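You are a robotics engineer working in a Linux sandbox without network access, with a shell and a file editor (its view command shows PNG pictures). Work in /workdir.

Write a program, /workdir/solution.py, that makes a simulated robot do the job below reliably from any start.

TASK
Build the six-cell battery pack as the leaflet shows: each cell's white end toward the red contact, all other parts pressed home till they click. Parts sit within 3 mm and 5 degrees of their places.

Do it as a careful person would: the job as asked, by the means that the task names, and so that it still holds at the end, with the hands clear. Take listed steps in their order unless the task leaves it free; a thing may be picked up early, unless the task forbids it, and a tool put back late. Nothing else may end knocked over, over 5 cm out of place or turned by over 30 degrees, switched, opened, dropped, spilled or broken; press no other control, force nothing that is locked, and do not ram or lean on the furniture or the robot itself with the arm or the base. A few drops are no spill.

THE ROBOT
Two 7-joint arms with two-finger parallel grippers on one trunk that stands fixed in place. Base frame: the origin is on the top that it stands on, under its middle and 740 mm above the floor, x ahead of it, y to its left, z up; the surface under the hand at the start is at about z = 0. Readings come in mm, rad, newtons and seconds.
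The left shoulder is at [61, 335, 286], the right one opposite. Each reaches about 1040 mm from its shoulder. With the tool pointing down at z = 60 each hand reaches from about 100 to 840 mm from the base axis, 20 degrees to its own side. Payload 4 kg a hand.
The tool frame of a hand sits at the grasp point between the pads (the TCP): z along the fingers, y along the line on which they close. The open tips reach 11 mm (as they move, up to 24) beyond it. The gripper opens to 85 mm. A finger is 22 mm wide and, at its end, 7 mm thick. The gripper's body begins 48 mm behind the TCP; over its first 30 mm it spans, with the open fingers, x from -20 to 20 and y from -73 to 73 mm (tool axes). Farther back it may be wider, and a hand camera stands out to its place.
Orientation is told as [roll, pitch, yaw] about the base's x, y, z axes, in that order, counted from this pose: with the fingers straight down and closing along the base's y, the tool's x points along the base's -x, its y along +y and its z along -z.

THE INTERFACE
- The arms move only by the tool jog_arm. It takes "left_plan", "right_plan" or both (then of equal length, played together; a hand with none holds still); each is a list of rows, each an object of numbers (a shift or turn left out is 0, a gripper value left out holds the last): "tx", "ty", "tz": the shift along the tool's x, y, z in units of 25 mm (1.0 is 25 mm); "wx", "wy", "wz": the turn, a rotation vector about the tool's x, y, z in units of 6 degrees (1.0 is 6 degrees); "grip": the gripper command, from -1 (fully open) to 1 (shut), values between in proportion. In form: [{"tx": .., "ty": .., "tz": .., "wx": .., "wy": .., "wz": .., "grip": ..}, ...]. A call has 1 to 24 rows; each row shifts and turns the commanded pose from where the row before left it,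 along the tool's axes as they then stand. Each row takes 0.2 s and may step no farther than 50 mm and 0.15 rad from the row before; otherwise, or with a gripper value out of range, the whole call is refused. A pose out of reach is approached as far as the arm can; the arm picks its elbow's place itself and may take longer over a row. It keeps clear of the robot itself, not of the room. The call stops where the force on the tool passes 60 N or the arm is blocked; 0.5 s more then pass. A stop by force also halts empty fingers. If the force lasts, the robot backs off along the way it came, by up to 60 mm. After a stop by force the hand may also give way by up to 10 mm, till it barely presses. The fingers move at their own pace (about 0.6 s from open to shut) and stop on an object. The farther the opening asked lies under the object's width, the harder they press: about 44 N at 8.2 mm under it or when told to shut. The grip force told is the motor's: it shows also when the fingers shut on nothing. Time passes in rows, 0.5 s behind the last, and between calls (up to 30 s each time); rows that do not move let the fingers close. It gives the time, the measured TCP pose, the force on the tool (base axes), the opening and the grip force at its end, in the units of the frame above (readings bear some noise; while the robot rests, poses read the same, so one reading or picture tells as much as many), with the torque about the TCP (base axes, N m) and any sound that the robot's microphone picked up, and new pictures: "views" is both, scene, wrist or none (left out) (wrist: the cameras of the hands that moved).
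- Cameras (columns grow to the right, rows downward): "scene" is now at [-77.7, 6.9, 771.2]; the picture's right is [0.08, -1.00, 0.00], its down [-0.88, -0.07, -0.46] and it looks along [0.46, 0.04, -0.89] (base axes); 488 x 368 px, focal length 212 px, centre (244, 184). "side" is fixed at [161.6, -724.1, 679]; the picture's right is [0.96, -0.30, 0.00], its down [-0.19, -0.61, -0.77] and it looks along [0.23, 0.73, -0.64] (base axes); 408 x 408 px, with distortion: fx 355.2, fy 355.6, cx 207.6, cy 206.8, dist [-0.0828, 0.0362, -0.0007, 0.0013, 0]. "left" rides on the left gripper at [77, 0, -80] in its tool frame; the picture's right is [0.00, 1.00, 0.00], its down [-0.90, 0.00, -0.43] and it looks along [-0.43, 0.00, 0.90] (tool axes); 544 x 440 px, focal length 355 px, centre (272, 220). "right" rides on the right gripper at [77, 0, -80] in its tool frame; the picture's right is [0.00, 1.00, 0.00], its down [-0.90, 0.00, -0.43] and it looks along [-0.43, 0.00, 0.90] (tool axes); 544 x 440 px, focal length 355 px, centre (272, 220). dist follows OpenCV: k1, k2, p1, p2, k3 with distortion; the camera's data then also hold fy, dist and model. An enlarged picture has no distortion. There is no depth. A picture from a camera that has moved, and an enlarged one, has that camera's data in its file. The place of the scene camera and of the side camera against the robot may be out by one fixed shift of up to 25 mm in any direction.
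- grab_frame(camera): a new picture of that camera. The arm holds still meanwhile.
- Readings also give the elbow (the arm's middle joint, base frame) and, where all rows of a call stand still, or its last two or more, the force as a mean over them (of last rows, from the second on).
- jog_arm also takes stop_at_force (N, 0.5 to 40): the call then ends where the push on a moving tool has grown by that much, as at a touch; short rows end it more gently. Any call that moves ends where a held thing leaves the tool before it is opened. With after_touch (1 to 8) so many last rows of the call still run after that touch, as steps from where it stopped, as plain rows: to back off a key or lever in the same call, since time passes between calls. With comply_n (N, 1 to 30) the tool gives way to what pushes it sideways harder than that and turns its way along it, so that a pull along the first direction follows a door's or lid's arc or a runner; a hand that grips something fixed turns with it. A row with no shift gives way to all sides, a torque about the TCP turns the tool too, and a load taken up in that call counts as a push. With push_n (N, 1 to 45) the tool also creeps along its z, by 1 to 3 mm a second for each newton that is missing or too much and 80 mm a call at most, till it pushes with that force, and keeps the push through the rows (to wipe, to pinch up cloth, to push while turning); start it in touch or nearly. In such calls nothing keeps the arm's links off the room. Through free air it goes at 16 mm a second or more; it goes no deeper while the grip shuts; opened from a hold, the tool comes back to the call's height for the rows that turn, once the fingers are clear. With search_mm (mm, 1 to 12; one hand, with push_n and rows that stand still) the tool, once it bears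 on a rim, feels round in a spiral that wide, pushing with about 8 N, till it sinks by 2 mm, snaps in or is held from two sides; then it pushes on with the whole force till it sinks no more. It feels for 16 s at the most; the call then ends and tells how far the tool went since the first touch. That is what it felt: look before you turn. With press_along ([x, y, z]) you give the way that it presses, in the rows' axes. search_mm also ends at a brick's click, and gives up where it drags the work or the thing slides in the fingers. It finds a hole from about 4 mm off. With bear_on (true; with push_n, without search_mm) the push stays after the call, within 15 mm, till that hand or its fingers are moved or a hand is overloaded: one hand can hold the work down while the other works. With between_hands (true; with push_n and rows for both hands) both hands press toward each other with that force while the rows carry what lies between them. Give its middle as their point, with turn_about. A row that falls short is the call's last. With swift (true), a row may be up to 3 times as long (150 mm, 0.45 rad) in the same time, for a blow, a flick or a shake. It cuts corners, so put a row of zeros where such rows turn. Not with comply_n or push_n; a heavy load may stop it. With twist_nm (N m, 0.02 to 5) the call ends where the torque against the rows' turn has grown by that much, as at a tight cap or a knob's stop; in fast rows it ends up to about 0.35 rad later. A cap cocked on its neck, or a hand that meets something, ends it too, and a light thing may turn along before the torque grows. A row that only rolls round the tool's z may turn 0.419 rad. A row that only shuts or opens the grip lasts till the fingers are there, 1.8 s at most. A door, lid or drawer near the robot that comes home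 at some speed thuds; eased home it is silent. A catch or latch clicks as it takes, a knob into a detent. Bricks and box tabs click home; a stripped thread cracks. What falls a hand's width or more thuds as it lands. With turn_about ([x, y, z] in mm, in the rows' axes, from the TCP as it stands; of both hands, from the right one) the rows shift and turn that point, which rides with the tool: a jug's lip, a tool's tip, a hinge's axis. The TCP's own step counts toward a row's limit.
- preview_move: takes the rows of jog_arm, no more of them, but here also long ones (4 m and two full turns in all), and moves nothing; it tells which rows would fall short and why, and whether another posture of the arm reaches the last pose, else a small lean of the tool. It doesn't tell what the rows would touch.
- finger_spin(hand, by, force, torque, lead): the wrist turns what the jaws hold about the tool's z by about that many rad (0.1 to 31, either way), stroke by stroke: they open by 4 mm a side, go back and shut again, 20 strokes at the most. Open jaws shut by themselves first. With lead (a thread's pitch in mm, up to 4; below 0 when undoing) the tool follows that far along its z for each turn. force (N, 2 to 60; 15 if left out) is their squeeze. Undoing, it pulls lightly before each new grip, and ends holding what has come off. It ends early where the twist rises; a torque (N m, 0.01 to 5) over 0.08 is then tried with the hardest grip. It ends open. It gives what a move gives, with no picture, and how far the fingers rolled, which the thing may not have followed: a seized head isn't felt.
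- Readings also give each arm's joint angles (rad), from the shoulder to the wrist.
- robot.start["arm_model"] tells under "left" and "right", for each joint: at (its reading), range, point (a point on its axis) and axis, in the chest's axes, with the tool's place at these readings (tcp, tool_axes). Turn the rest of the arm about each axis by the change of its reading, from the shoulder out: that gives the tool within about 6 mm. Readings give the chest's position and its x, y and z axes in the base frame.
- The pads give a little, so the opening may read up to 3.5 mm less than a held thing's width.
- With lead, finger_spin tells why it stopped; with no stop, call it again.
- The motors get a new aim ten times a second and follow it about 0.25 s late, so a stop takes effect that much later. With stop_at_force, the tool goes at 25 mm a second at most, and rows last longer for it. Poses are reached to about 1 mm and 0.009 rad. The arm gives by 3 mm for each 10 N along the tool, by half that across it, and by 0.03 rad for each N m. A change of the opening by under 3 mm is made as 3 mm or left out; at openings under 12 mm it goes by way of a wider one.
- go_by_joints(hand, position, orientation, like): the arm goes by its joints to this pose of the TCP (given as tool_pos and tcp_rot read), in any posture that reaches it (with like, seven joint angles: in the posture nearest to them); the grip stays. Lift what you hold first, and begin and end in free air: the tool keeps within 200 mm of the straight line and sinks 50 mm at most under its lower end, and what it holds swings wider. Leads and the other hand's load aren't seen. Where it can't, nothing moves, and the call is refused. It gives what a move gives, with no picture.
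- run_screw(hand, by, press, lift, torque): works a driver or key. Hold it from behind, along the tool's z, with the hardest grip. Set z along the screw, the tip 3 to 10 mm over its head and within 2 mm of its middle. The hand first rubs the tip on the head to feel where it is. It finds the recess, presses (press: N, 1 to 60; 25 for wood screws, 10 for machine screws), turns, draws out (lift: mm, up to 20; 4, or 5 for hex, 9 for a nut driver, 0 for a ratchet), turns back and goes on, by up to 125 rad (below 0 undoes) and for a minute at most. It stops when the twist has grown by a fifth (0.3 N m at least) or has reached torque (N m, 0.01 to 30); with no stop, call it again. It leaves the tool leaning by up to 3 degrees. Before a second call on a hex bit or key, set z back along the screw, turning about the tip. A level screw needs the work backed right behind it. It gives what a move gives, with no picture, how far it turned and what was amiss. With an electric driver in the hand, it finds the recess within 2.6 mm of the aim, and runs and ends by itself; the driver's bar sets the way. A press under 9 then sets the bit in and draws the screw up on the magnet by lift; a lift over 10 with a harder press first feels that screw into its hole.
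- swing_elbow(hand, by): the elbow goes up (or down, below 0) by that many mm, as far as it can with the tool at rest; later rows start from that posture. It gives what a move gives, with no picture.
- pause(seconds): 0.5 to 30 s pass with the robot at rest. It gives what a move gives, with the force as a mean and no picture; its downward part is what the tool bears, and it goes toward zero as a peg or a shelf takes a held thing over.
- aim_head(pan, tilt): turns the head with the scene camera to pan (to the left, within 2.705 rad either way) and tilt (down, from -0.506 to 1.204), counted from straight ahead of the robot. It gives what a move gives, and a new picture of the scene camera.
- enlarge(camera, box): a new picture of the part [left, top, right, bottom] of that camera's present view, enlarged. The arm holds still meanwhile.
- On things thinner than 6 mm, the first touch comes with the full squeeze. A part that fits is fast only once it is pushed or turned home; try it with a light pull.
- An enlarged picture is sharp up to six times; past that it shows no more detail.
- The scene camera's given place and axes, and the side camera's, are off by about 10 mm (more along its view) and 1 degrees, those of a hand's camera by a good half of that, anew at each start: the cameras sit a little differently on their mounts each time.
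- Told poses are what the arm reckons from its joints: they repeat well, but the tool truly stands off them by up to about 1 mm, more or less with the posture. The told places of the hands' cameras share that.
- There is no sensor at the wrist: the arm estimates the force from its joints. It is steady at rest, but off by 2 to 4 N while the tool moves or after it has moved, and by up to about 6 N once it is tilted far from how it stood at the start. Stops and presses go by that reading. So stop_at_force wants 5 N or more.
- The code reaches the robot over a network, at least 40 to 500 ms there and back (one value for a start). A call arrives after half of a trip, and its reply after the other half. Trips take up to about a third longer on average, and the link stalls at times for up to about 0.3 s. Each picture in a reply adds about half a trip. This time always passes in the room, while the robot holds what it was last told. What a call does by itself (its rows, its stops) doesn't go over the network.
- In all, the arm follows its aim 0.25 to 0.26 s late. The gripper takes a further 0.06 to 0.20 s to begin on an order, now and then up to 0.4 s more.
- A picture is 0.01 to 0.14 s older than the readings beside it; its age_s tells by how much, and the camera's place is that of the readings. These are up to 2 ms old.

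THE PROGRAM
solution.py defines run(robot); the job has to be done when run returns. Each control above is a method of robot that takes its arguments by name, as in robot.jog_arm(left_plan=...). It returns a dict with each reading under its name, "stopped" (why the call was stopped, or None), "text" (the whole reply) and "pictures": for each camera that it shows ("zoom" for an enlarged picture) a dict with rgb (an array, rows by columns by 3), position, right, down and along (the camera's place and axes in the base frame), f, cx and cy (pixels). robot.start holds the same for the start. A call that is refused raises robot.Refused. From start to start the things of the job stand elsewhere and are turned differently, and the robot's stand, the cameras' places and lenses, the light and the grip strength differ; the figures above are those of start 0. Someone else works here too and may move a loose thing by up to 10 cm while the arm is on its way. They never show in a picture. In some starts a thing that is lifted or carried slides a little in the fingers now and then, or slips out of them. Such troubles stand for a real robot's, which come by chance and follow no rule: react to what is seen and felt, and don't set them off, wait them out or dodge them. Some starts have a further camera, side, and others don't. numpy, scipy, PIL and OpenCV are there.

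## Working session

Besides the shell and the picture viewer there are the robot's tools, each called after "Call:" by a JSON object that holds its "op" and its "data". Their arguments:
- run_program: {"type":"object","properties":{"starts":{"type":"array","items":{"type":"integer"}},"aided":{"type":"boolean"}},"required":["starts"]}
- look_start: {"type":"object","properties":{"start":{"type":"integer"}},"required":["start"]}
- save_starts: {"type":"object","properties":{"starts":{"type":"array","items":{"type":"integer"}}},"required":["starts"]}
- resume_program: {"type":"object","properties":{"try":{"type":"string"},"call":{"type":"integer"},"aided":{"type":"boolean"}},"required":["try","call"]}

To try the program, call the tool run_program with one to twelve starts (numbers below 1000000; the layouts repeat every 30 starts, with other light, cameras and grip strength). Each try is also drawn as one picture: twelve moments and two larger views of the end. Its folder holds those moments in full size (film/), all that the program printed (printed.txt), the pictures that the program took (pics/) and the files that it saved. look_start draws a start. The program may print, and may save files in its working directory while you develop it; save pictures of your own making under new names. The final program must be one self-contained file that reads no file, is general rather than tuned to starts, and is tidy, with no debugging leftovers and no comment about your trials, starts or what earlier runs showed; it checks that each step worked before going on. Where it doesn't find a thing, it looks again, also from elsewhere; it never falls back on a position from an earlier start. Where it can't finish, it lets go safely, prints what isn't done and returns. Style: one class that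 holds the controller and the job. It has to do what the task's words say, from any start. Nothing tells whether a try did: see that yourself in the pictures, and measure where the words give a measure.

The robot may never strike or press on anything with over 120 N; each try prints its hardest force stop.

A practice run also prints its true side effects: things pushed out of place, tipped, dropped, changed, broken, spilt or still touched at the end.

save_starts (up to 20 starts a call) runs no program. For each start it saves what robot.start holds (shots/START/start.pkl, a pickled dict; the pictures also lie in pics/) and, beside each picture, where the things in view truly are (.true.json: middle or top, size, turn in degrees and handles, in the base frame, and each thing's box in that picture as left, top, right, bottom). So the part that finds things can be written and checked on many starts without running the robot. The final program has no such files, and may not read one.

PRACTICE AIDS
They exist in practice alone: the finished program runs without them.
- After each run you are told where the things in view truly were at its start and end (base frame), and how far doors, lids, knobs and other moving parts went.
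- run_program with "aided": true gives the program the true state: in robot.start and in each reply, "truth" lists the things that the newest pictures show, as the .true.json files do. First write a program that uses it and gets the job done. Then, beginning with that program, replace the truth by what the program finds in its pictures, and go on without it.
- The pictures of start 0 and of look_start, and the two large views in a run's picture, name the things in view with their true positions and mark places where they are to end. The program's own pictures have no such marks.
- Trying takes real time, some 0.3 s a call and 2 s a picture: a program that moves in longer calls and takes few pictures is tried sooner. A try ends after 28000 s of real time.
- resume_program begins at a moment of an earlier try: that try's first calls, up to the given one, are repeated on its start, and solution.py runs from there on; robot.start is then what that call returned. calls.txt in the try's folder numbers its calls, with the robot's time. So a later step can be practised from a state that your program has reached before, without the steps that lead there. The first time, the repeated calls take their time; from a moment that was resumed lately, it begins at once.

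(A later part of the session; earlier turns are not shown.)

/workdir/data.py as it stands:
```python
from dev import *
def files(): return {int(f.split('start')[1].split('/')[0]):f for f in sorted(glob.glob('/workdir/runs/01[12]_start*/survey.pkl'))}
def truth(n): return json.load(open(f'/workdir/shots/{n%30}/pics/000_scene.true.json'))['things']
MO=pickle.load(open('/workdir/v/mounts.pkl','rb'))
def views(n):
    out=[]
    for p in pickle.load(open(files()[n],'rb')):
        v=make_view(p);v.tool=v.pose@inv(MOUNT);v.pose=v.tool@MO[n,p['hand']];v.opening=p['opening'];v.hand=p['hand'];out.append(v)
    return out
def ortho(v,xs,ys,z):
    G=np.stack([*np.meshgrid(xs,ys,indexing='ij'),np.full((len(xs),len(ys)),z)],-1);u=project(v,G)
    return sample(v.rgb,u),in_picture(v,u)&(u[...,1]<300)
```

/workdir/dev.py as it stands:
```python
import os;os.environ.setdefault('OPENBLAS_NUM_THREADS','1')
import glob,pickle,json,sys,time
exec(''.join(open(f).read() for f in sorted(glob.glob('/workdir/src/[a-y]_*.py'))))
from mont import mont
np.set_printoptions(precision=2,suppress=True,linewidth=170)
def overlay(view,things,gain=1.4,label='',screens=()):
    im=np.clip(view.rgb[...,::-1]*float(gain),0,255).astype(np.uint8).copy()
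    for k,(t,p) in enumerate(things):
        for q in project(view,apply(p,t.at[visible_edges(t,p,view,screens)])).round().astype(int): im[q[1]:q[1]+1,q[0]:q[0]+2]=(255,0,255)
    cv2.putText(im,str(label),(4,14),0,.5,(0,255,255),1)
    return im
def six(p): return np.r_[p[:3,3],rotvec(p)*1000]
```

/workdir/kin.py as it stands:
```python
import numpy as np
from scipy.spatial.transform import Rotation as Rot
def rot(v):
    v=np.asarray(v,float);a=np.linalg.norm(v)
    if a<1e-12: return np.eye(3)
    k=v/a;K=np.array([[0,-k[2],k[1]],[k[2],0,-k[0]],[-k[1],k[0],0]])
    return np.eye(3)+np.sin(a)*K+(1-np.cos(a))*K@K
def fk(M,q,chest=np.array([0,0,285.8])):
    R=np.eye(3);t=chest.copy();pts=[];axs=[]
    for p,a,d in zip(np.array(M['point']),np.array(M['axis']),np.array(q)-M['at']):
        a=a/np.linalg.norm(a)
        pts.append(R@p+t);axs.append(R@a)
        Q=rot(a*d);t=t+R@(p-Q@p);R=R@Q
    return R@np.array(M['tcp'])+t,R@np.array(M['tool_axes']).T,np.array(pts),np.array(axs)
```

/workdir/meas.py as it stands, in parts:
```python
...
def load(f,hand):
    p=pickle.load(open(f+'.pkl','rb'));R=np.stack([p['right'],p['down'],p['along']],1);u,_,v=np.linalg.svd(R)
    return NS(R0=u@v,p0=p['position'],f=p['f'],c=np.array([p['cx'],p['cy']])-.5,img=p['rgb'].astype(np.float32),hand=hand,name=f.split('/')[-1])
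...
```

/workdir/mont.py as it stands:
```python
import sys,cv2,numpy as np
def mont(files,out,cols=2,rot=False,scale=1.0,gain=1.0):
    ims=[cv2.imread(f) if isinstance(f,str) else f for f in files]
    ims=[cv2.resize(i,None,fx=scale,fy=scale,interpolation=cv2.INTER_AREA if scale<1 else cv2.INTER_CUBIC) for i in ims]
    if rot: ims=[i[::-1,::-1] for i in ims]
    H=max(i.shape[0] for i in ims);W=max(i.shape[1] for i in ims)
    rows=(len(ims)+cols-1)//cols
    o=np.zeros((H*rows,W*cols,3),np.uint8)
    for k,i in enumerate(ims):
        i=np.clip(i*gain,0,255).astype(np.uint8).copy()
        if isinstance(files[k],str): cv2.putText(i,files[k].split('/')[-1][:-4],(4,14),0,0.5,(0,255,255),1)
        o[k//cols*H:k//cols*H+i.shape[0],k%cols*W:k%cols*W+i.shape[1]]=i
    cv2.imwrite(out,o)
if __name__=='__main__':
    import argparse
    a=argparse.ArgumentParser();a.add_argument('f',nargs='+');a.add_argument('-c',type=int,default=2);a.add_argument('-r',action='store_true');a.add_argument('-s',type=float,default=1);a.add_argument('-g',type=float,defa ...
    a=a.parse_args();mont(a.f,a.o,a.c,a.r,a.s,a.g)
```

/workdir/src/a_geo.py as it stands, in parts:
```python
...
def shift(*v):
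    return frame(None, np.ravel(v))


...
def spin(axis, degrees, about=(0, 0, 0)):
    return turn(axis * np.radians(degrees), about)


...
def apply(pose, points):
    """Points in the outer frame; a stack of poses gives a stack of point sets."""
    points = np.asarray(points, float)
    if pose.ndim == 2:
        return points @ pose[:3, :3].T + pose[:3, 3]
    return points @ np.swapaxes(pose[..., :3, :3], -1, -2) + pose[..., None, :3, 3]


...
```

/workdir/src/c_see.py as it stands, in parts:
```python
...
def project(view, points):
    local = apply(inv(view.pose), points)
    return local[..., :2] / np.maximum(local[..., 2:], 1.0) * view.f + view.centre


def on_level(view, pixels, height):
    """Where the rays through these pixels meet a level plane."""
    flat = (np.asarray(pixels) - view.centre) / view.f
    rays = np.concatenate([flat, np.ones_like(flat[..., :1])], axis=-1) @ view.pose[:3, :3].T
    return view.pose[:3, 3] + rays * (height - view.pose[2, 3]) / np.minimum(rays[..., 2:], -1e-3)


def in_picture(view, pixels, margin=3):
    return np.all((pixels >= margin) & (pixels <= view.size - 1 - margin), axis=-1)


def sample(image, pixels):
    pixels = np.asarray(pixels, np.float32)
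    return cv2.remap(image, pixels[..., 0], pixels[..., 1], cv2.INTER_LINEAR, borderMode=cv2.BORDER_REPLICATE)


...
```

View /workdir/v/a.png

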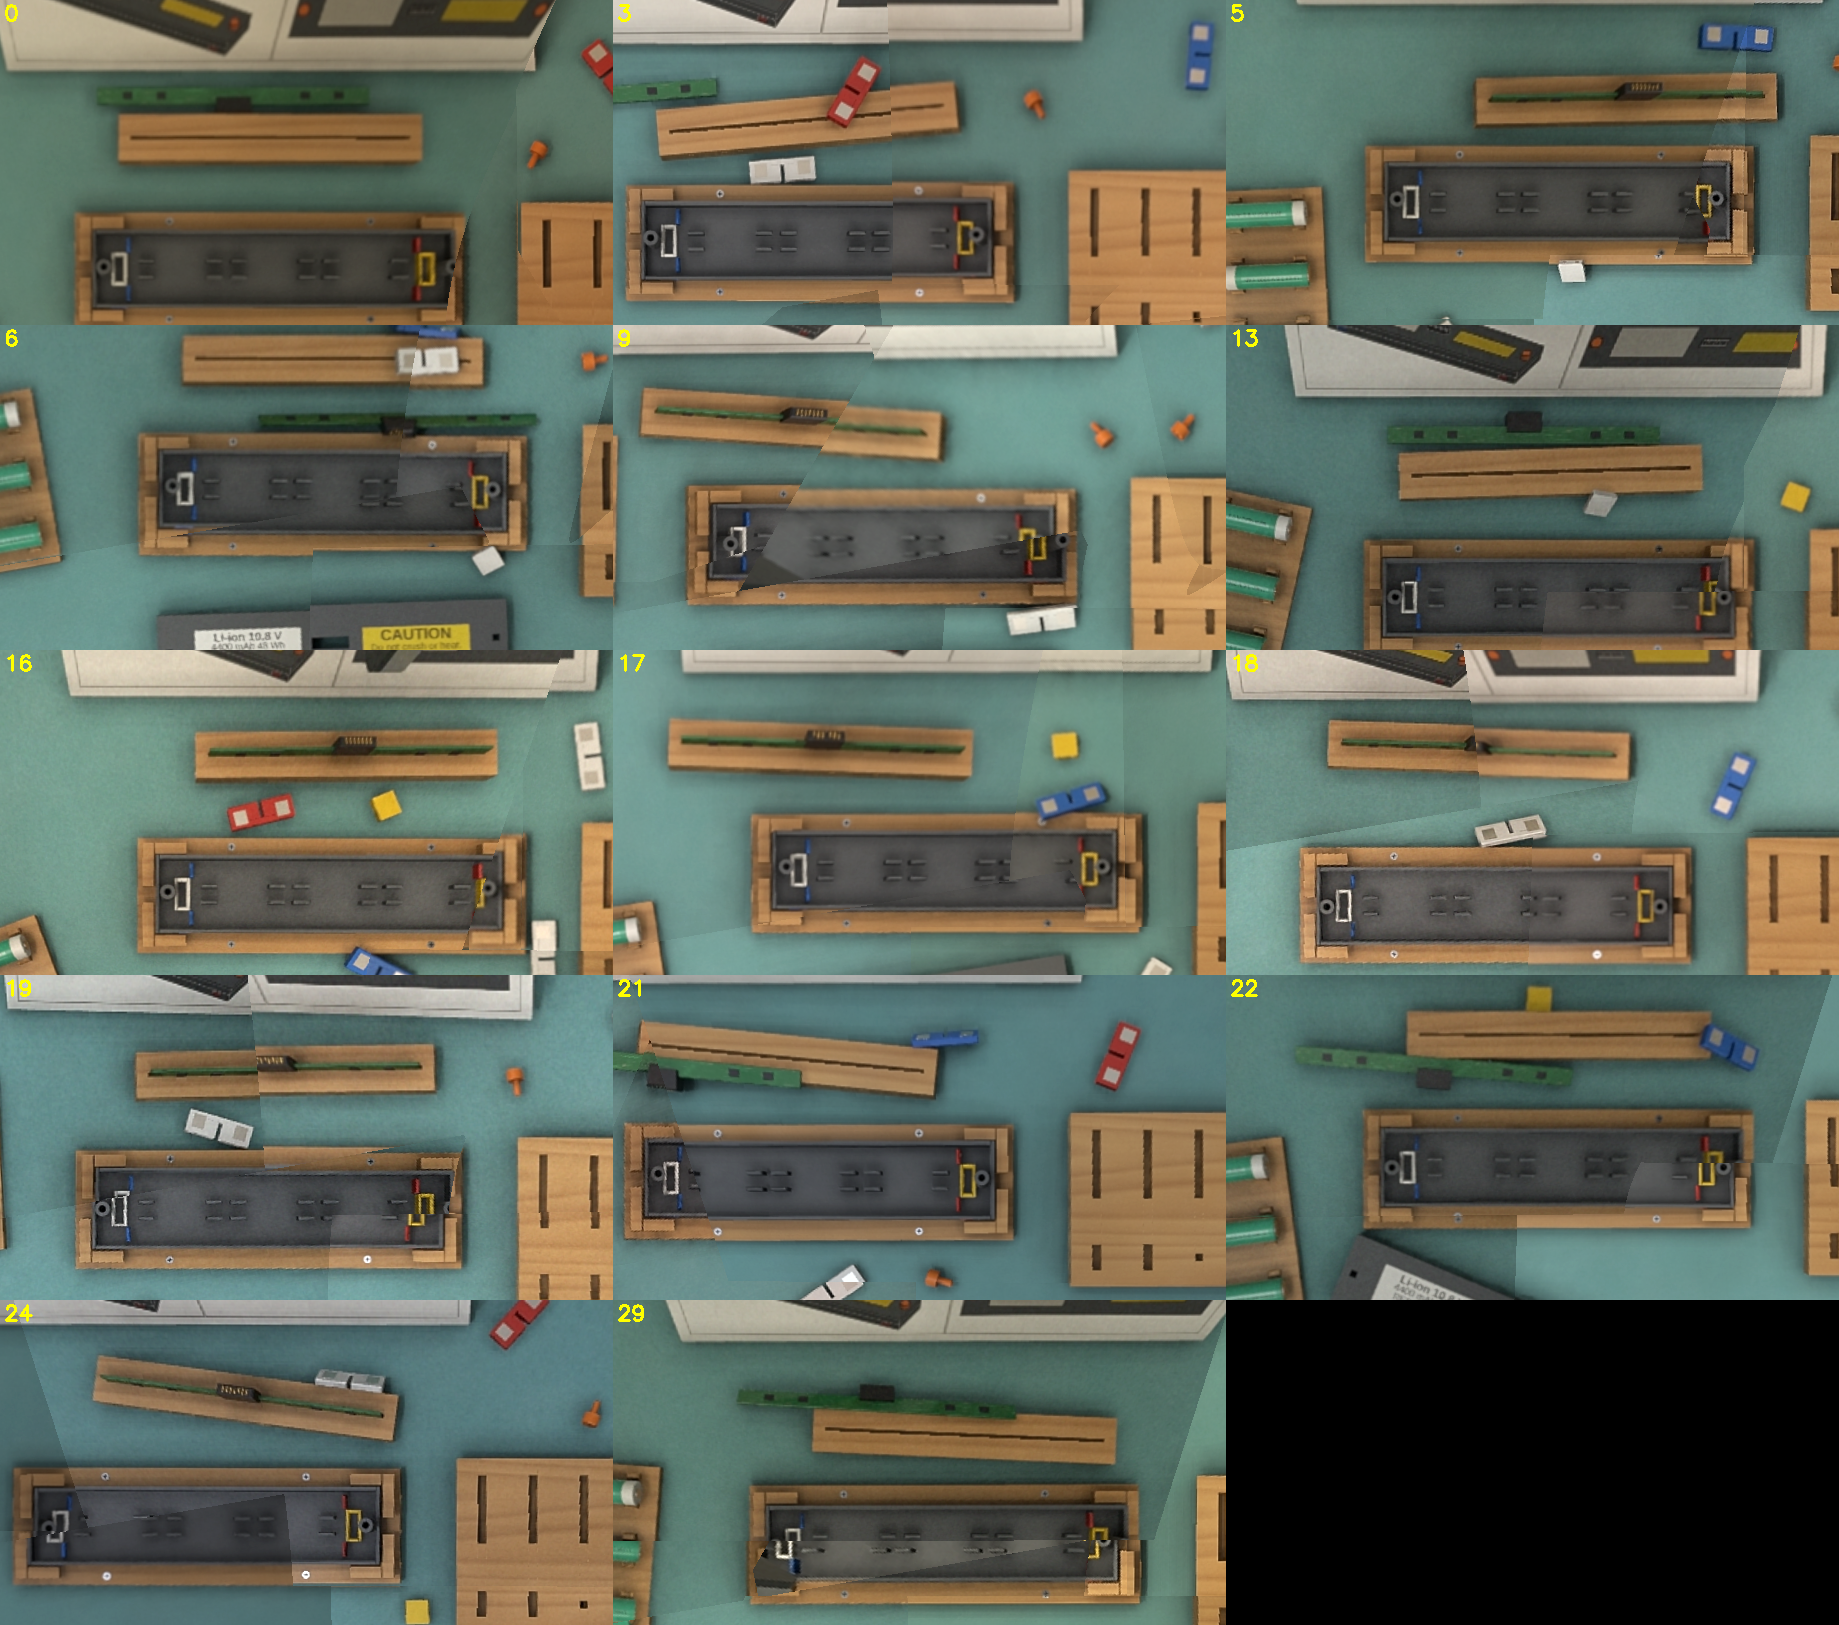

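```bash
cd /workdir; python - <<'E'
from data import *
import collections
S=collections.defaultdict(list)
def chroma(c):
    l=np.log(c+4.);return np.stack([l[...,0]-l[...,1],l[...,2]-l[...,1],l.max(-1)],-1)
for n in sorted(files()):
    V=views(n);line=[]
    for h in HANDS:
        ms=[]
        for v in V:
            if v.hand!=h: continue
            c=chroma(cv2.GaussianBlur(v.rgb,(0,0),.7));m=(c[...,0]<-.2)&(c[...,1]>c[...,0]*.7)&(c[...,2]>3.8);v.mat=np.median(c[m],0);v.c=c;ms.append(v.mat)
        ms=np.array(ms);line.append((np.median(ms,0),np.ptp(ms,axis=0)))
        for v in V:
            if v.hand==h: v.ref=np.r_[np.median(ms,0)[:2],v.mat[2]]
    print(n,*[x for l in line for x in l])
    for t in truth(n):
        nm=t['name'];c=np.array(t['centre'],float);y=np.radians(t['yaw']);ax=np.array([np.cos(y),np.sin(y),0]);ay=np.cross(Z,ax)
        if 'bridge' in nm and c[2]<4: pts=[c+2*Z+s*ay*7 for s in(1,-1)]
        elif 'cell' in nm: pts=[c+8*Z+s*ax*10 for s in(1,-1)]
        elif 'protection' in nm and c[2]<5: pts=[c+s*ax*35+k*ay for s in(1,-1) for k in (0,)]
        elif 'lid' in nm: pts=[c+6*Z+s*ay*22 for s in(1,-1)]
        elif 'fuse' in nm or 'switch' in nm or 'pin' in nm: pts=[c+2*Z]
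        else: continue
        for v in V:
            u=project(v,np.array(pts))
            for q in u[in_picture(v,u)&(u[:,1]<295)]: S[nm].append(v.c[int(q[1]+.5),int(q[0]+.5)]-v.ref)
for k,a in S.items():
    a=np.array(a);print('%-22s'%k,len(a),*np.percentile(a,[5,50,95],axis=0).T)
E
```

```text
0 [-0.27 -0.14  4.66] [0.01 0.   0.06] [-0.23 -0.14  4.55] [0.01 0.01 0.2 ]
3 [-0.31 -0.02  4.75] [0.01 0.   0.13] [-0.27 -0.06  4.72] [0.01 0.01 0.18]
5 [-0.3  -0.09  4.73] [0.01 0.01 0.11] [-0.31 -0.03  4.73] [0.01 0.01 0.31]
6 [-0.32 -0.05  4.75] [0.   0.   0.08] [-0.31 -0.04  4.71] [0.01 0.01 0.31]
9 [-0.3  -0.04  4.83] [0.01 0.01 0.08] [-0.32 -0.05  4.83] [0.01 0.01 0.19]
13 [-0.33 -0.04  4.67] [0.   0.01 0.16] [-0.28 -0.07  4.78] [0.01 0.01 0.21]
16 [-0.28 -0.1   4.92] [0.01 0.01 0.12] [-0.27 -0.09  4.89] [0.01 0.01 0.17]
17 [-0.29 -0.05  4.93] [0.01 0.   0.14] [-0.28 -0.09  4.86] [0.01 0.01 0.15]
18 [-0.27 -0.06  4.94] [0.01 0.01 0.17] [-0.27 -0.06  4.79] [0.01 0.01 0.21]
19 [-0.33  0.    4.85] [0.01 0.01 0.15] [-0.32 -0.01  4.9 ] [0.01 0.01 0.23]
21 [-0.28 -0.02  4.82] [0.  0.  0.1] [-0.35  0.02  4.72] [0.01 0.01 0.2 ]
22 [-0.34 -0.04  4.7 ] [0.01 0.   0.15] [-0.32 -0.03  4.78] [0.01 0.01 0.3 ]
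24 [-0.33  0.02  4.65] [0.   0.   0.07] [-0.33  0.03  4.74] [0.01 0.01 0.24]
27 [-0.35  0.    4.81] [0.01 0.01 0.21] [-0.33 -0.03  4.7 ] [0.   0.01 0.2 ]
29 [-0.31 -0.08  4.76] [0.01 0.01 0.23] [-0.3  -0.11  4.85] [0.01 0.01 0.22]
lithium cell           693 [-0.46 -0.27  0.03] [-0.21 -0.17 -0.08] [-0.06  0.11  0.37]
blue contact bridge    76 [-0.24 -0.17  0.08] [0.38 0.52 0.55] [-0.01  0.14  0.34]
red contact bridge     104 [0.97 1.33 1.4 ] [-0.12 -0.08 -0.02] [0.13 0.24 0.41]
white contact bridge   213 [0.32 0.33 0.34] [-0.02 -0.01  0.  ] [0.3  0.46 0.62]
protection board       21 [-0.17 -0.12 -0.02] [-0.34 -0.3  -0.2 ] [-0.55 -0.39 -0.14]
yellow fuse            63 [0.47 0.49 0.51] [-1.31 -1.13 -0.73] [0.29 0.44 0.55]
white thermal switch   65 [0.32 0.33 0.34] [-0.02 -0.01  0.  ] [0.31 0.44 0.62]
battery lid            116 [0.28 0.3  0.32] [0.01 0.03 0.05] [-0.52 -0.39 -0.25]
locking pin            104 [0.72 0.86 0.95] [-0.77 -0.52 -0.31] [-0.24  0.16  0.44]
```

```bash
cd /workdir; python - <<'E'
from data import *
def chroma(c):
    l=np.log(c+4.);return np.stack([l[...,0]-l[...,1],l[...,2]-l[...,1],l.max(-1)],-1)
H=np.zeros((300,300));C=np.zeros((300,300,3));HL=np.zeros((300,300));CL=np.zeros((300,300,3));pin=[]
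for n in sorted(files()):
    for v in views(n):
        c=chroma(cv2.GaussianBlur(v.rgb,(0,0),.7));m=(c[...,0]<-.2)&(c[...,1]>c[...,0]*.7)&(c[...,2]>3.8);c=c-np.median(c[m],0)
        uu=np.stack(np.meshgrid(np.arange(544),np.arange(300)),-1);w=on_level(v,uu,5)
        g=cv2.morphologyEx(v.rgb,cv2.MORPH_GRADIENT,np.ones((3,3)))[:300].max(-1)<25
        ok=(w[...,0]>130)&(w[...,0]<560)&(np.abs(w[...,1])<420)&g;cc=c[:300][ok];rgb=v.rgb[:300][ok]
        i=np.clip(((cc[:,0]+.8)*120).astype(int),0,299);j=np.clip(((.8-cc[:,1])*120).astype(int),0,299)
        np.add.at(H,(j,i),1);np.add.at(C,(j,i),rgb)
        j=np.clip(((1-cc[:,2])*100).astype(int),0,299);np.add.at(HL,(j,i),1);np.add.at(CL,(j,i),rgb)
def pic(H,C,f):
    im=(C/np.maximum(H,1)[...,None]);im=im/np.maximum(im.max(-1,keepdims=True),1)*255*np.clip(np.log1p(H)/7,0,1)[...,None]
    im=cv2.resize(im[...,::-1].astype(np.uint8),None,fx=2.4,fy=2.4,interpolation=0)
    for a in np.arange(-.6,1.7,.2): cv2.putText(im,'%.1f'%a,(int((a+.8)*288)-12,712),0,.4,(255,255,255),1);im[:,int((a+.8)*288)]|=50
    for a in np.arange(-1.6,.9,.2):
        y=int(f(a)*2.4)
        if 0<=y<720: cv2.putText(im,'%.1f'%a,(2,y+4),0,.4,(255,255,255),1);im[y]|=50
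    return im
mont([pic(H,C,lambda b:(.8-b)*120),pic(HL,CL,lambda l:(1-l)*100)],'v/a.png',2)
E
```

```text
(no output)
```

View /workdir/v/a.png

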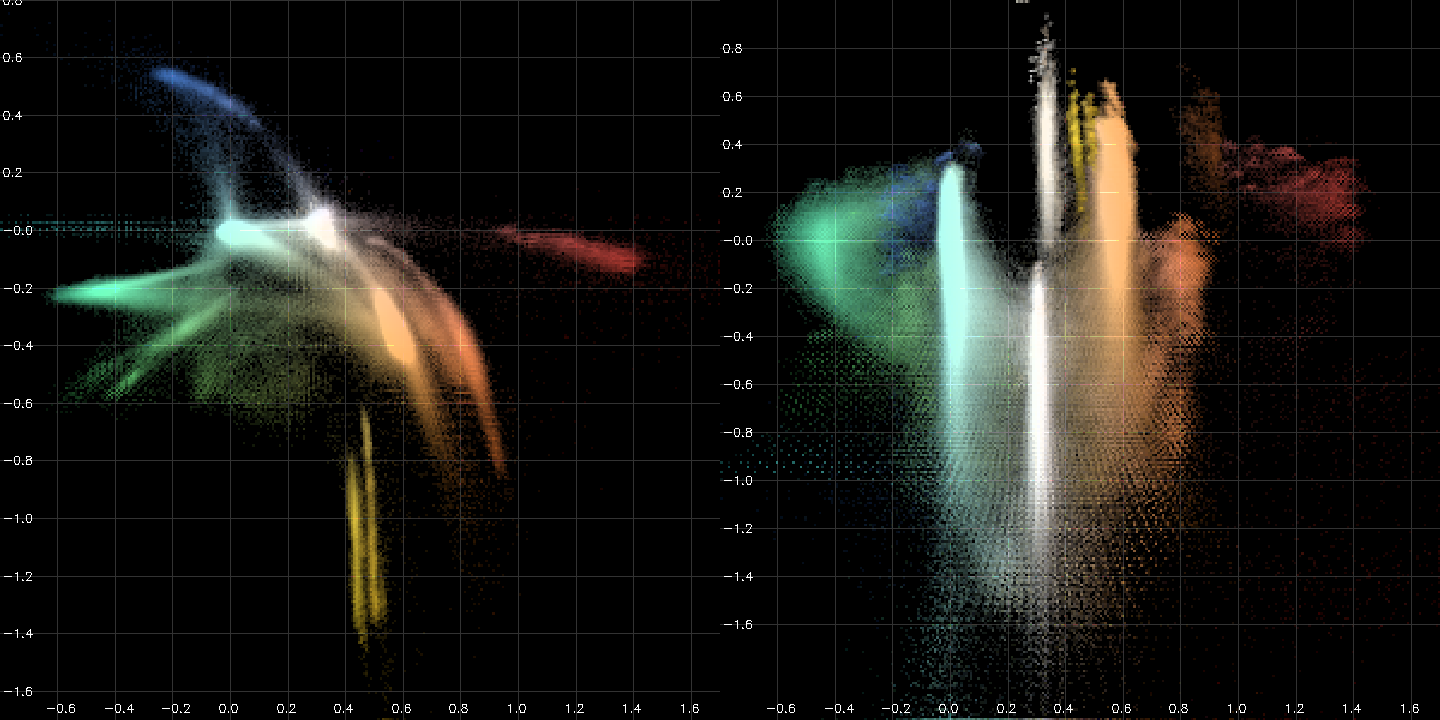

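```bash
cd /workdir; python - <<'E'
import json,glob
S={}
for f in glob.glob('shots/*/pics/*.true.json'):
    for t in json.load(open(f))['things']: S.setdefault(t['name'],(f.split('/')[1],{k:v for k,v in t.items() if k not in('box','name')}))
for k,v in S.items(): print(k,v)
E
cat meas.py; cat /tmp/f4.py | head -30
```

```text
lithium cell ('3', {'centre': [351.0, 419.0, 17.0], 'size': [65.0, 18.0, 18.0], 'yaw': -95.0, 'tilt': 10, 'foot_top_z': [6.0, 28.0]})
blue contact bridge ('3', {'centre': [570.0, -240.0, 3.0], 'size': [5.0, 52.0, 19.0], 'yaw': -94.0, 'tilt': 90, 'foot_top_z': [0.0, 5.0]})
red contact bridge ('3', {'centre': [537.0, 40.0, 15.0], 'size': [5.0, 52.0, 19.0], 'yaw': 23.0, 'tilt': 90, 'foot_top_z': [12.0, 17.0]})
white contact bridge ('3', {'centre': [480.0, 95.0, 3.0], 'size': [5.0, 52.0, 19.0], 'yaw': 5.0, 'tilt': 90, 'foot_top_z': [0.0, 5.0]})
protection board ('3', {'centre': [534.0, 257.0, 4.0], 'size': [220.0, 8.0, 25.0], 'yaw': -86.0, 'tilt': 90, 'foot_top_z': [0.0, 8.0]})
yellow fuse ('3', {'centre': [337.0, 100.0, 3.0], 'size': [6.0, 19.0, 19.0], 'yaw': 104.0, 'tilt': 90, 'foot_top_z': [0.0, 6.0]})
white thermal switch ('3', {'centre': [300.0, -244.0, 3.0], 'size': [6.0, 19.0, 19.0], 'yaw': 10.0, 'tilt': 90, 'foot_top_z': [0.0, 6.0]})
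battery lid ('3', {'centre': [251.0, 218.0, 7.0], 'size': [280.0, 60.0, 13.0], 'yaw': -81.0, 'tilt': 0, 'foot_top_z': [0.0, 13.0]})
locking pin ('3', {'centre': [528.0, -109.0, 7.0], 'size': [13.0, 13.0, 20.0], 'yaw': -151.0, 'tilt': 90, 'foot_top_z': [0.0, 13.0]})
contact block ('17', {'centre': [405.0, -315.0, 8.0], 'size': [160.0, 136.0, 16.0], 'yaw': -90.0, 'tilt': 0, 'foot_top_z': [0.0, 16.0]})
board holder ('17', {'centre': [518.0, 66.0, 6.0], 'size': [240.0, 36.0, 12.0], 'yaw': -92.0, 'tilt': 0, 'foot_top_z': [0.0, 12.0]})
battery leaflet ('26', {'centre': [621.0, 28.0, 133.0], 'size': [420.0, 193.0, 265.0], 'yaw': -90.0, 'tilt': 0, 'foot_top_z': [0.0, 265.0]})
"""offline measuring tool: parametric convex models fitted to edges"""
import numpy as np,cv2,pickle,itertools
from scipy.spatial import ConvexHull
from types import SimpleNamespace as NS
from kin import rot
np.set_printoptions(precision=2,suppress=True,linewidth=170)
def box(x0,x1,y0,y1,z0,z1): return np.array(list(itertools.product((x0,x1),(y0,y1),(z0,z1))),float)
def cbox(x0,x1,y0,y1,z0,z1,c,cb=0):
    """box with chamfered top (c) and bottom (cb)"""
    P=[(x,y,z1-c) for x in(x0,x1) for y in(y0,y1)]+[(x,y,z0+cb) for x in(x0,x1) for y in(y0,y1)]
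    if c: P+=[(x,y,z1) for x in(x0+c,x1-c) for y in(y0+c,y1-c)]
    if cb: P+=[(x,y,z0) for x in(x0+cb,x1-cb) for y in(y0+cb,y1-cb)]
    return np.array(P,float)
def lathe(prof,x=0,y=0,n=32):
    a=np.arange(n)*2*np.pi/n
    return np.array([(x+r*np.cos(t),y+r*np.sin(t),z) for r,z in prof for t in a])
def hull(P):
    H=ConvexHull(P);eq=H.equations;E=[]
    for i,(s,nb) in enumerate(zip(H.simplices,H.neighbors)):
        for k,j in enumerate(nb):
            if j>i and eq[i,:3]@eq[j,:3]<0.99999: E.append((*np.delete(s,k),i,j))
    return NS(P=P,eq=eq,ueq=np.unique(eq.round(6),axis=0),E=np.array(E))
def load(f,hand):
    p=pickle.load(open(f+'.pkl','rb'));R=np.stack([p['right'],p['down'],p['along']],1);u,_,v=np.linalg.svd(R)
    return NS(R0=u@v,p0=p['position'],f=p['f'],c=np.array([p['cx'],p['cy']])-.5,img=p['rgb'].astype(np.float32),hand=hand,name=f.split('/')[-1])
def hidden(X,C,S,eps=0.05):
    h=np.zeros(len(X),bool)
    for s in S:
        a=X@s.ueq[:,:3].T+s.ueq[:,3]+eps; b=s.ueq[:,:3]@C+s.ueq[:,3]+eps
        with np.errstate(all='ignore'): t=a/(a-b)
        lo=np.where((a>0)&(b<=0),t,0).max(1);hi=np.where((a<=0)&(b>0),t,1).min(1)
        h|=(lo<hi)&~((a>0)&(b>0)).any(1)
    return h
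def samples(S,C,step):
    out=[]
    for k,s in enumerate(S):
        for i,j,a,b in s.E:
            fa=s.eq[a,:3]@C+s.eq[a,3]>0;fb=s.eq[b,:3]@C+s.eq[b,3]>0
            if not(fa or fb) or (fa and fb and s.eq[a,:3]@s.eq[b,:3]>0.9): continue
            L=np.linalg.norm(s.P[i]-s.P[j]);n=int(np.clip(L/step,1,60))
            out+=[(k,i,j,(m+.5)/n) for m in range(n)]
    return np.array(out)
def pts(PP,sm):
    off=np.cumsum([0]+[len(p) for p in PP]);A=np.vstack(PP);k=off[sm[:,0].astype(int)]
    a=A[k+sm[:,1].astype(int)];b=A[k+sm[:,2].astype(int)];t=sm[:,3:]
    d=b-a
    return a+t*d,d/np.linalg.norm(d,axis=1)[:,None]
def cam(v,P):
    d=[P.get(f'{v.hand}{i}',0) for i in range(6)];e=[P.get(f'@{v.name}{i}',0) for i in range(6)]
    return rot(np.array(e[3:])/1000)@v.R0@rot(np.array(d[3:])/1000),v.p0+v.R0@d[:3]+e[:3]
def prj(v,P,X):
    R,p=cam(v,P);d=(X-p)@R;return d[:,:2]/d[:,2:]*v.f*(1+P.get('ff',0)/1000)+v.c
def search(v,u,n,rng,thr=4):
    st=max(.5,rng/24);s=np.arange(-rng-2*st,rng+2.01*st,st);t=np.stack([-n[:,1],n[:,0]],1)
    img=cv2.GaussianBlur(v.img,(0,0),max(.6,st*.7))
    pr=0
    for k in(-1.5,0,1.5):
        g=(u+k*t)[:,None]+s[None,:,None]*n[:,None];g=g.astype(np.float32)
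        pr=pr+cv2.remap(img,g[...,0],g[...,1],cv2.INTER_CUBIC,borderMode=cv2.BORDER_REPLICATE)/3
    G=np.linalg.norm(pr[:,2:]-pr[:,:-2],axis=2)/(2*st)*max(1,st);s=s[1:-1]
    pk=(G[:,1:-1]>=G[:,2:])&(G[:,1:-1]>G[:,:-2])&(G[:,1:-1]>thr)
    sc=pk*np.sqrt(G[:,1:-1])*np.exp(-.5*(s[1:-1]/(rng*.6))**2)
    i=sc.argmax(1)+1;r=np.arange(len(u));a,b,c=G[r,i-1],G[r,i],G[r,i+1]
    return s[i]+st*.5*(a-c)/np.minimum(a-2*b+c,-1e-6),sc.max(1)>0
def place(PP,x,y,z,yaw,R=None):
    Q=rot([0,0,np.radians(yaw)]);Q=Q if R is None else Q@R
    return [p@Q.T+[x,y,z] for p in PP]
def fit(build,P,free,views,ranges,step=2,perview=None,thr=4,verbose=True,prior={}):
    P=dict(P);free=list(free);pri={k:prior.get(k,20.) for k in free};P0=dict(P)
    for k in free: P.setdefault(k,0);P0.setdefault(k,0)
    if perview:
        for v in views:
            for i in range(6): k=f'@{v.name}{i}';free.append(k);P.setdefault(k,0);P0[k]=0;pri[k]=perview[i//3]
    for rg in ranges:
        data=[]
        for v in views:
            PP=build(P,v);S=[hull(p) for p in PP]
            R,C=cam(v,P);sm=samples(S,C,step);X,T=pts(PP,sm);u=prj(v,P,X)
            ok=(u[:,0]>4)&(u[:,0]<v.img.shape[1]-5)&(u[:,1]>4)&(u[:,1]<v.img.shape[0]-5)&(((X-C)@R)[:,2]>10)
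            ok[ok]&=~hidden(X[ok],C,S)
            sm,X,T,u=sm[ok],X[ok],T[ok],u[ok]
            if len(u)==0: continue
            t=prj(v,P,X+T*.1)-u;t/=np.linalg.norm(t,axis=1)[:,None];n=np.stack([t[:,1],-t[:,0]],1)
            k=v.f/np.median(((X-C)@R)[:,2]);rp=max(rg*k,1.5)
            d,ok=search(v,u,n,rp,thr)
            v.last=(u,ok)
            data.append((v,sm[ok],n[ok],(u+d[:,None]*n)[ok],k,rp))
        def res1(P,d): v,sm,n,q,k,rp=d;return ((prj(v,P,pts(build(P,v),sm)[0])-q)*n).sum(1)
        for it in range(2):
            H=np.diag([1/pri[k]**2 for k in free]);g=np.array([(P[k]-P0[k])/pri[k]**2 for k in free]);al=[]
            for d in data:
                r=res1(P,d);w=1/(1+(r/(d[5]*.35))**2)/1.0;al.append(r/d[4])
                idx=[i for i,k in enumerate(free) if not k.startswith('@') or k[1:-1]==d[0].name]
                J=np.stack([(res1({**P,free[i]:P[free[i]]+1e-3},d)-r)/1e-3 for i in idx],1)
                H[np.ix_(idx,idx)]+=J.T@(J*w[:,None]);g[idx]+=J.T@(w*r)
            for k,dx in zip(free,np.linalg.solve(H,g)): P[k]-=dx
    sd=np.sqrt(np.diag(np.linalg.inv(H)))
    if verbose:
        print('med res mm %.3f n %d'%(np.median(abs(np.concatenate(al))),sum(map(len,al))),' '.join(f'{k}={P[k]:.2f}'+(f'(±{s:.1f})' if s>.08 else '') for k,s in zip(free,sd) if k[0]!='@'))
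    return P
def draw(build,P,v,step=.7,gain=1.4):
    PP=build(P,v);S=[hull(p) for p in PP];R,C=cam(v,P);X,T=pts(PP,samples(S,C,step));X=X[~hidden(X,C,S)]
    im=np.clip(v.img[...,::-1]*gain,0,255).astype(np.uint8).copy()
    for q in prj(v,P,X).round().astype(int):
        if 0<=q[0]<im.shape[1] and 0<=q[1]<im.shape[0]: im[q[1],q[0]]=(255,0,255)
    cv2.putText(im,v.name,(4,14),0,.5,(0,255,255),1)
    return im
def back(v,P,uv,z):
    R,p=cam(v,P);d=R@np.r_[(np.array(uv)-v.c)/v.f,1];return p+d*(z-p[2])/d[2]
def rect(v,P,x0,x1,y0,y1,z,k,grid=10):
    xs=np.arange(x0,x1,1/k);ys=np.arange(y0,y1,1/k)
    X=np.stack([*np.meshgrid(xs,ys,indexing='ij'),np.full((len(xs),len(ys)),z)],-1)
    u=prj(v,P,X.reshape(-1,3)).reshape(len(xs),len(ys),2).astype(np.float32)
    im=np.clip(cv2.remap(v.img,u[...,0],u[...,1],cv2.INTER_CUBIC)[...,::-1]*1.5,0,255).astype(np.uint8).copy()
    for x in np.arange(np.ceil(x0/grid)*grid,x1,grid):
        r=int(round((x-x0)*k));im[r:r+1,::4]=255;cv2.putText(im,f'{x:.0f}',(0,r),0,.4,(0,255,255),1)
    for y in np.arange(np.ceil(y0/grid)*grid,y1,grid):
        r=int(round((y-y0)*k));im[::4,r:r+1]=255;cv2.putText(im,f'{y:.0f}',(r,10),0,.35,(0,255,255),1)
    return im
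import sys;sys.path.insert(0,'/workdir')
from meas import *
from mont import mont
sa,ca=0.43,np.sqrt(1-.43**2)
S0=pickle.load(open('shots/0/start.pkl','rb'))
def tipz(w): return 11+np.sqrt(57.5**2-(37-(85.4-w)/2)**2)-44
def fingers(P,v):
    p=NS(**{k:a for k,a in P.items() if k[0]!='@'});w=v.w+P.get('dw'+v.name,0);t=tipz(v.w)+p.tz+P.get('dz'+v.name,0)
    a=np.linspace(0,np.pi/2,7)
    prof=[(s*(p.hw-p.r+p.r*np.cos(b)),t-p.r2+p.r2*np.sin(b)) for s in(1,-1) for b in a]+[(s*p.hw,t-p.len) for s in(1,-1)]
    S=[np.array([(x+p.x0,s*(w/2+y),z) for x,z in prof for y in(y0,y1)]) for s in(1,-1) for y0,y1 in((p.g,p.t1),(p.t1,p.t2))]
    S+=[box(p.x0-p.fw,p.x0+p.fw,s*(w/2+p.t2),s*(w/2+p.t2+p.ft),t-50,t-p.fl) for s in(1,-1)]
    return S
def toolview(f,h,w):
    v=load(f,h);v.w=w;v.p0=np.array([76.8,0,-80.3]);v.R0=np.array([[0,1,0],[-ca,0,-sa],[-sa,0,ca]]).T;return v
if __name__=='__main__':
    import glob,json
    from lib0 import rpy2R
    A=[]
    for s in range(30):
        S=pickle.load(open(f'shots/{s}/start.pkl','rb'))
        for h in('left','right'):
            R=rpy2R(S[h+'_tcp_rot']);p=S['pictures'][h]
            A.append(np.r_[R.T@(p['position']-S[h+'_tool_pos']),100*R.T@p['along']])
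    print(np.mean(A,0),np.std(A,0))
    V=[toolview(f'runs/006_start0/fing{n}','right',w) for n,w in(('85',85.3),('60',60.5),('40',40.3),('20',20.5),('5',4.3),('0',0),('z0',0),('z40',40))]
    P={k:a for k,a in pickle.load(open('/tmp/Pblock.pkl','rb')).items() if k.startswith('right')}
    P.update(tz=0,hw=11,r=4,r2=4,len=37.5,x0=0,g=0,t1=1,t2=7,fw=7,ft=7,fl=15)
    mont([draw(fingers,P,V[i],gain=2.5) for i in(0,7)],'v/b.png',scale=1.4)
    P=fit(fingers,P,['tz','x0','r','r2','t2','t1','g'],V,[2,1.5,1],step=1,prior={k:.3 for k in P},thr=2)
```

```bash
cd /workdir; python - <<'E'
from data import *
def plane(v,P,us,vs,k,gridstep):
    U=np.arange(*us,1/k);W=np.arange(*vs,1/k)
    G=apply(P,np.stack([*np.meshgrid(U,W),np.zeros((len(W),len(U)))],-1));im=np.clip(sample(v.rgb,project(v,G))[...,::-1]*1.2,0,255).astype(np.uint8).copy()
    for u in np.arange(np.ceil(us[0]/gridstep)*gridstep,us[1],gridstep): r=int(round((u-us[0])*k));im[::5,r:r+1]=255;cv2.putText(im,'%d'%u,(r,10),0,.35,(0,255,255),1)
    for u in np.arange(np.ceil(vs[0]/gridstep)*gridstep,vs[1],gridstep): r=int(round((u-vs[0])*k));im[r:r+1,::5]=255;cv2.putText(im,'%d'%u,(0,r),0,.35,(0,255,255),1)
    return im
V=views(9);P=shift(439,318,8)@spin(Z,-91)
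ims=[plane(V[i],P,(-110,110),(-90,90),2.8,20) for i in (2,4,10)]
V=views(18)
ims+=[V[i].rgb[...,::-1] for i in (5,10,11)]
mont(ims,'v/a.png',3)
E
```

```text
(no output)
```

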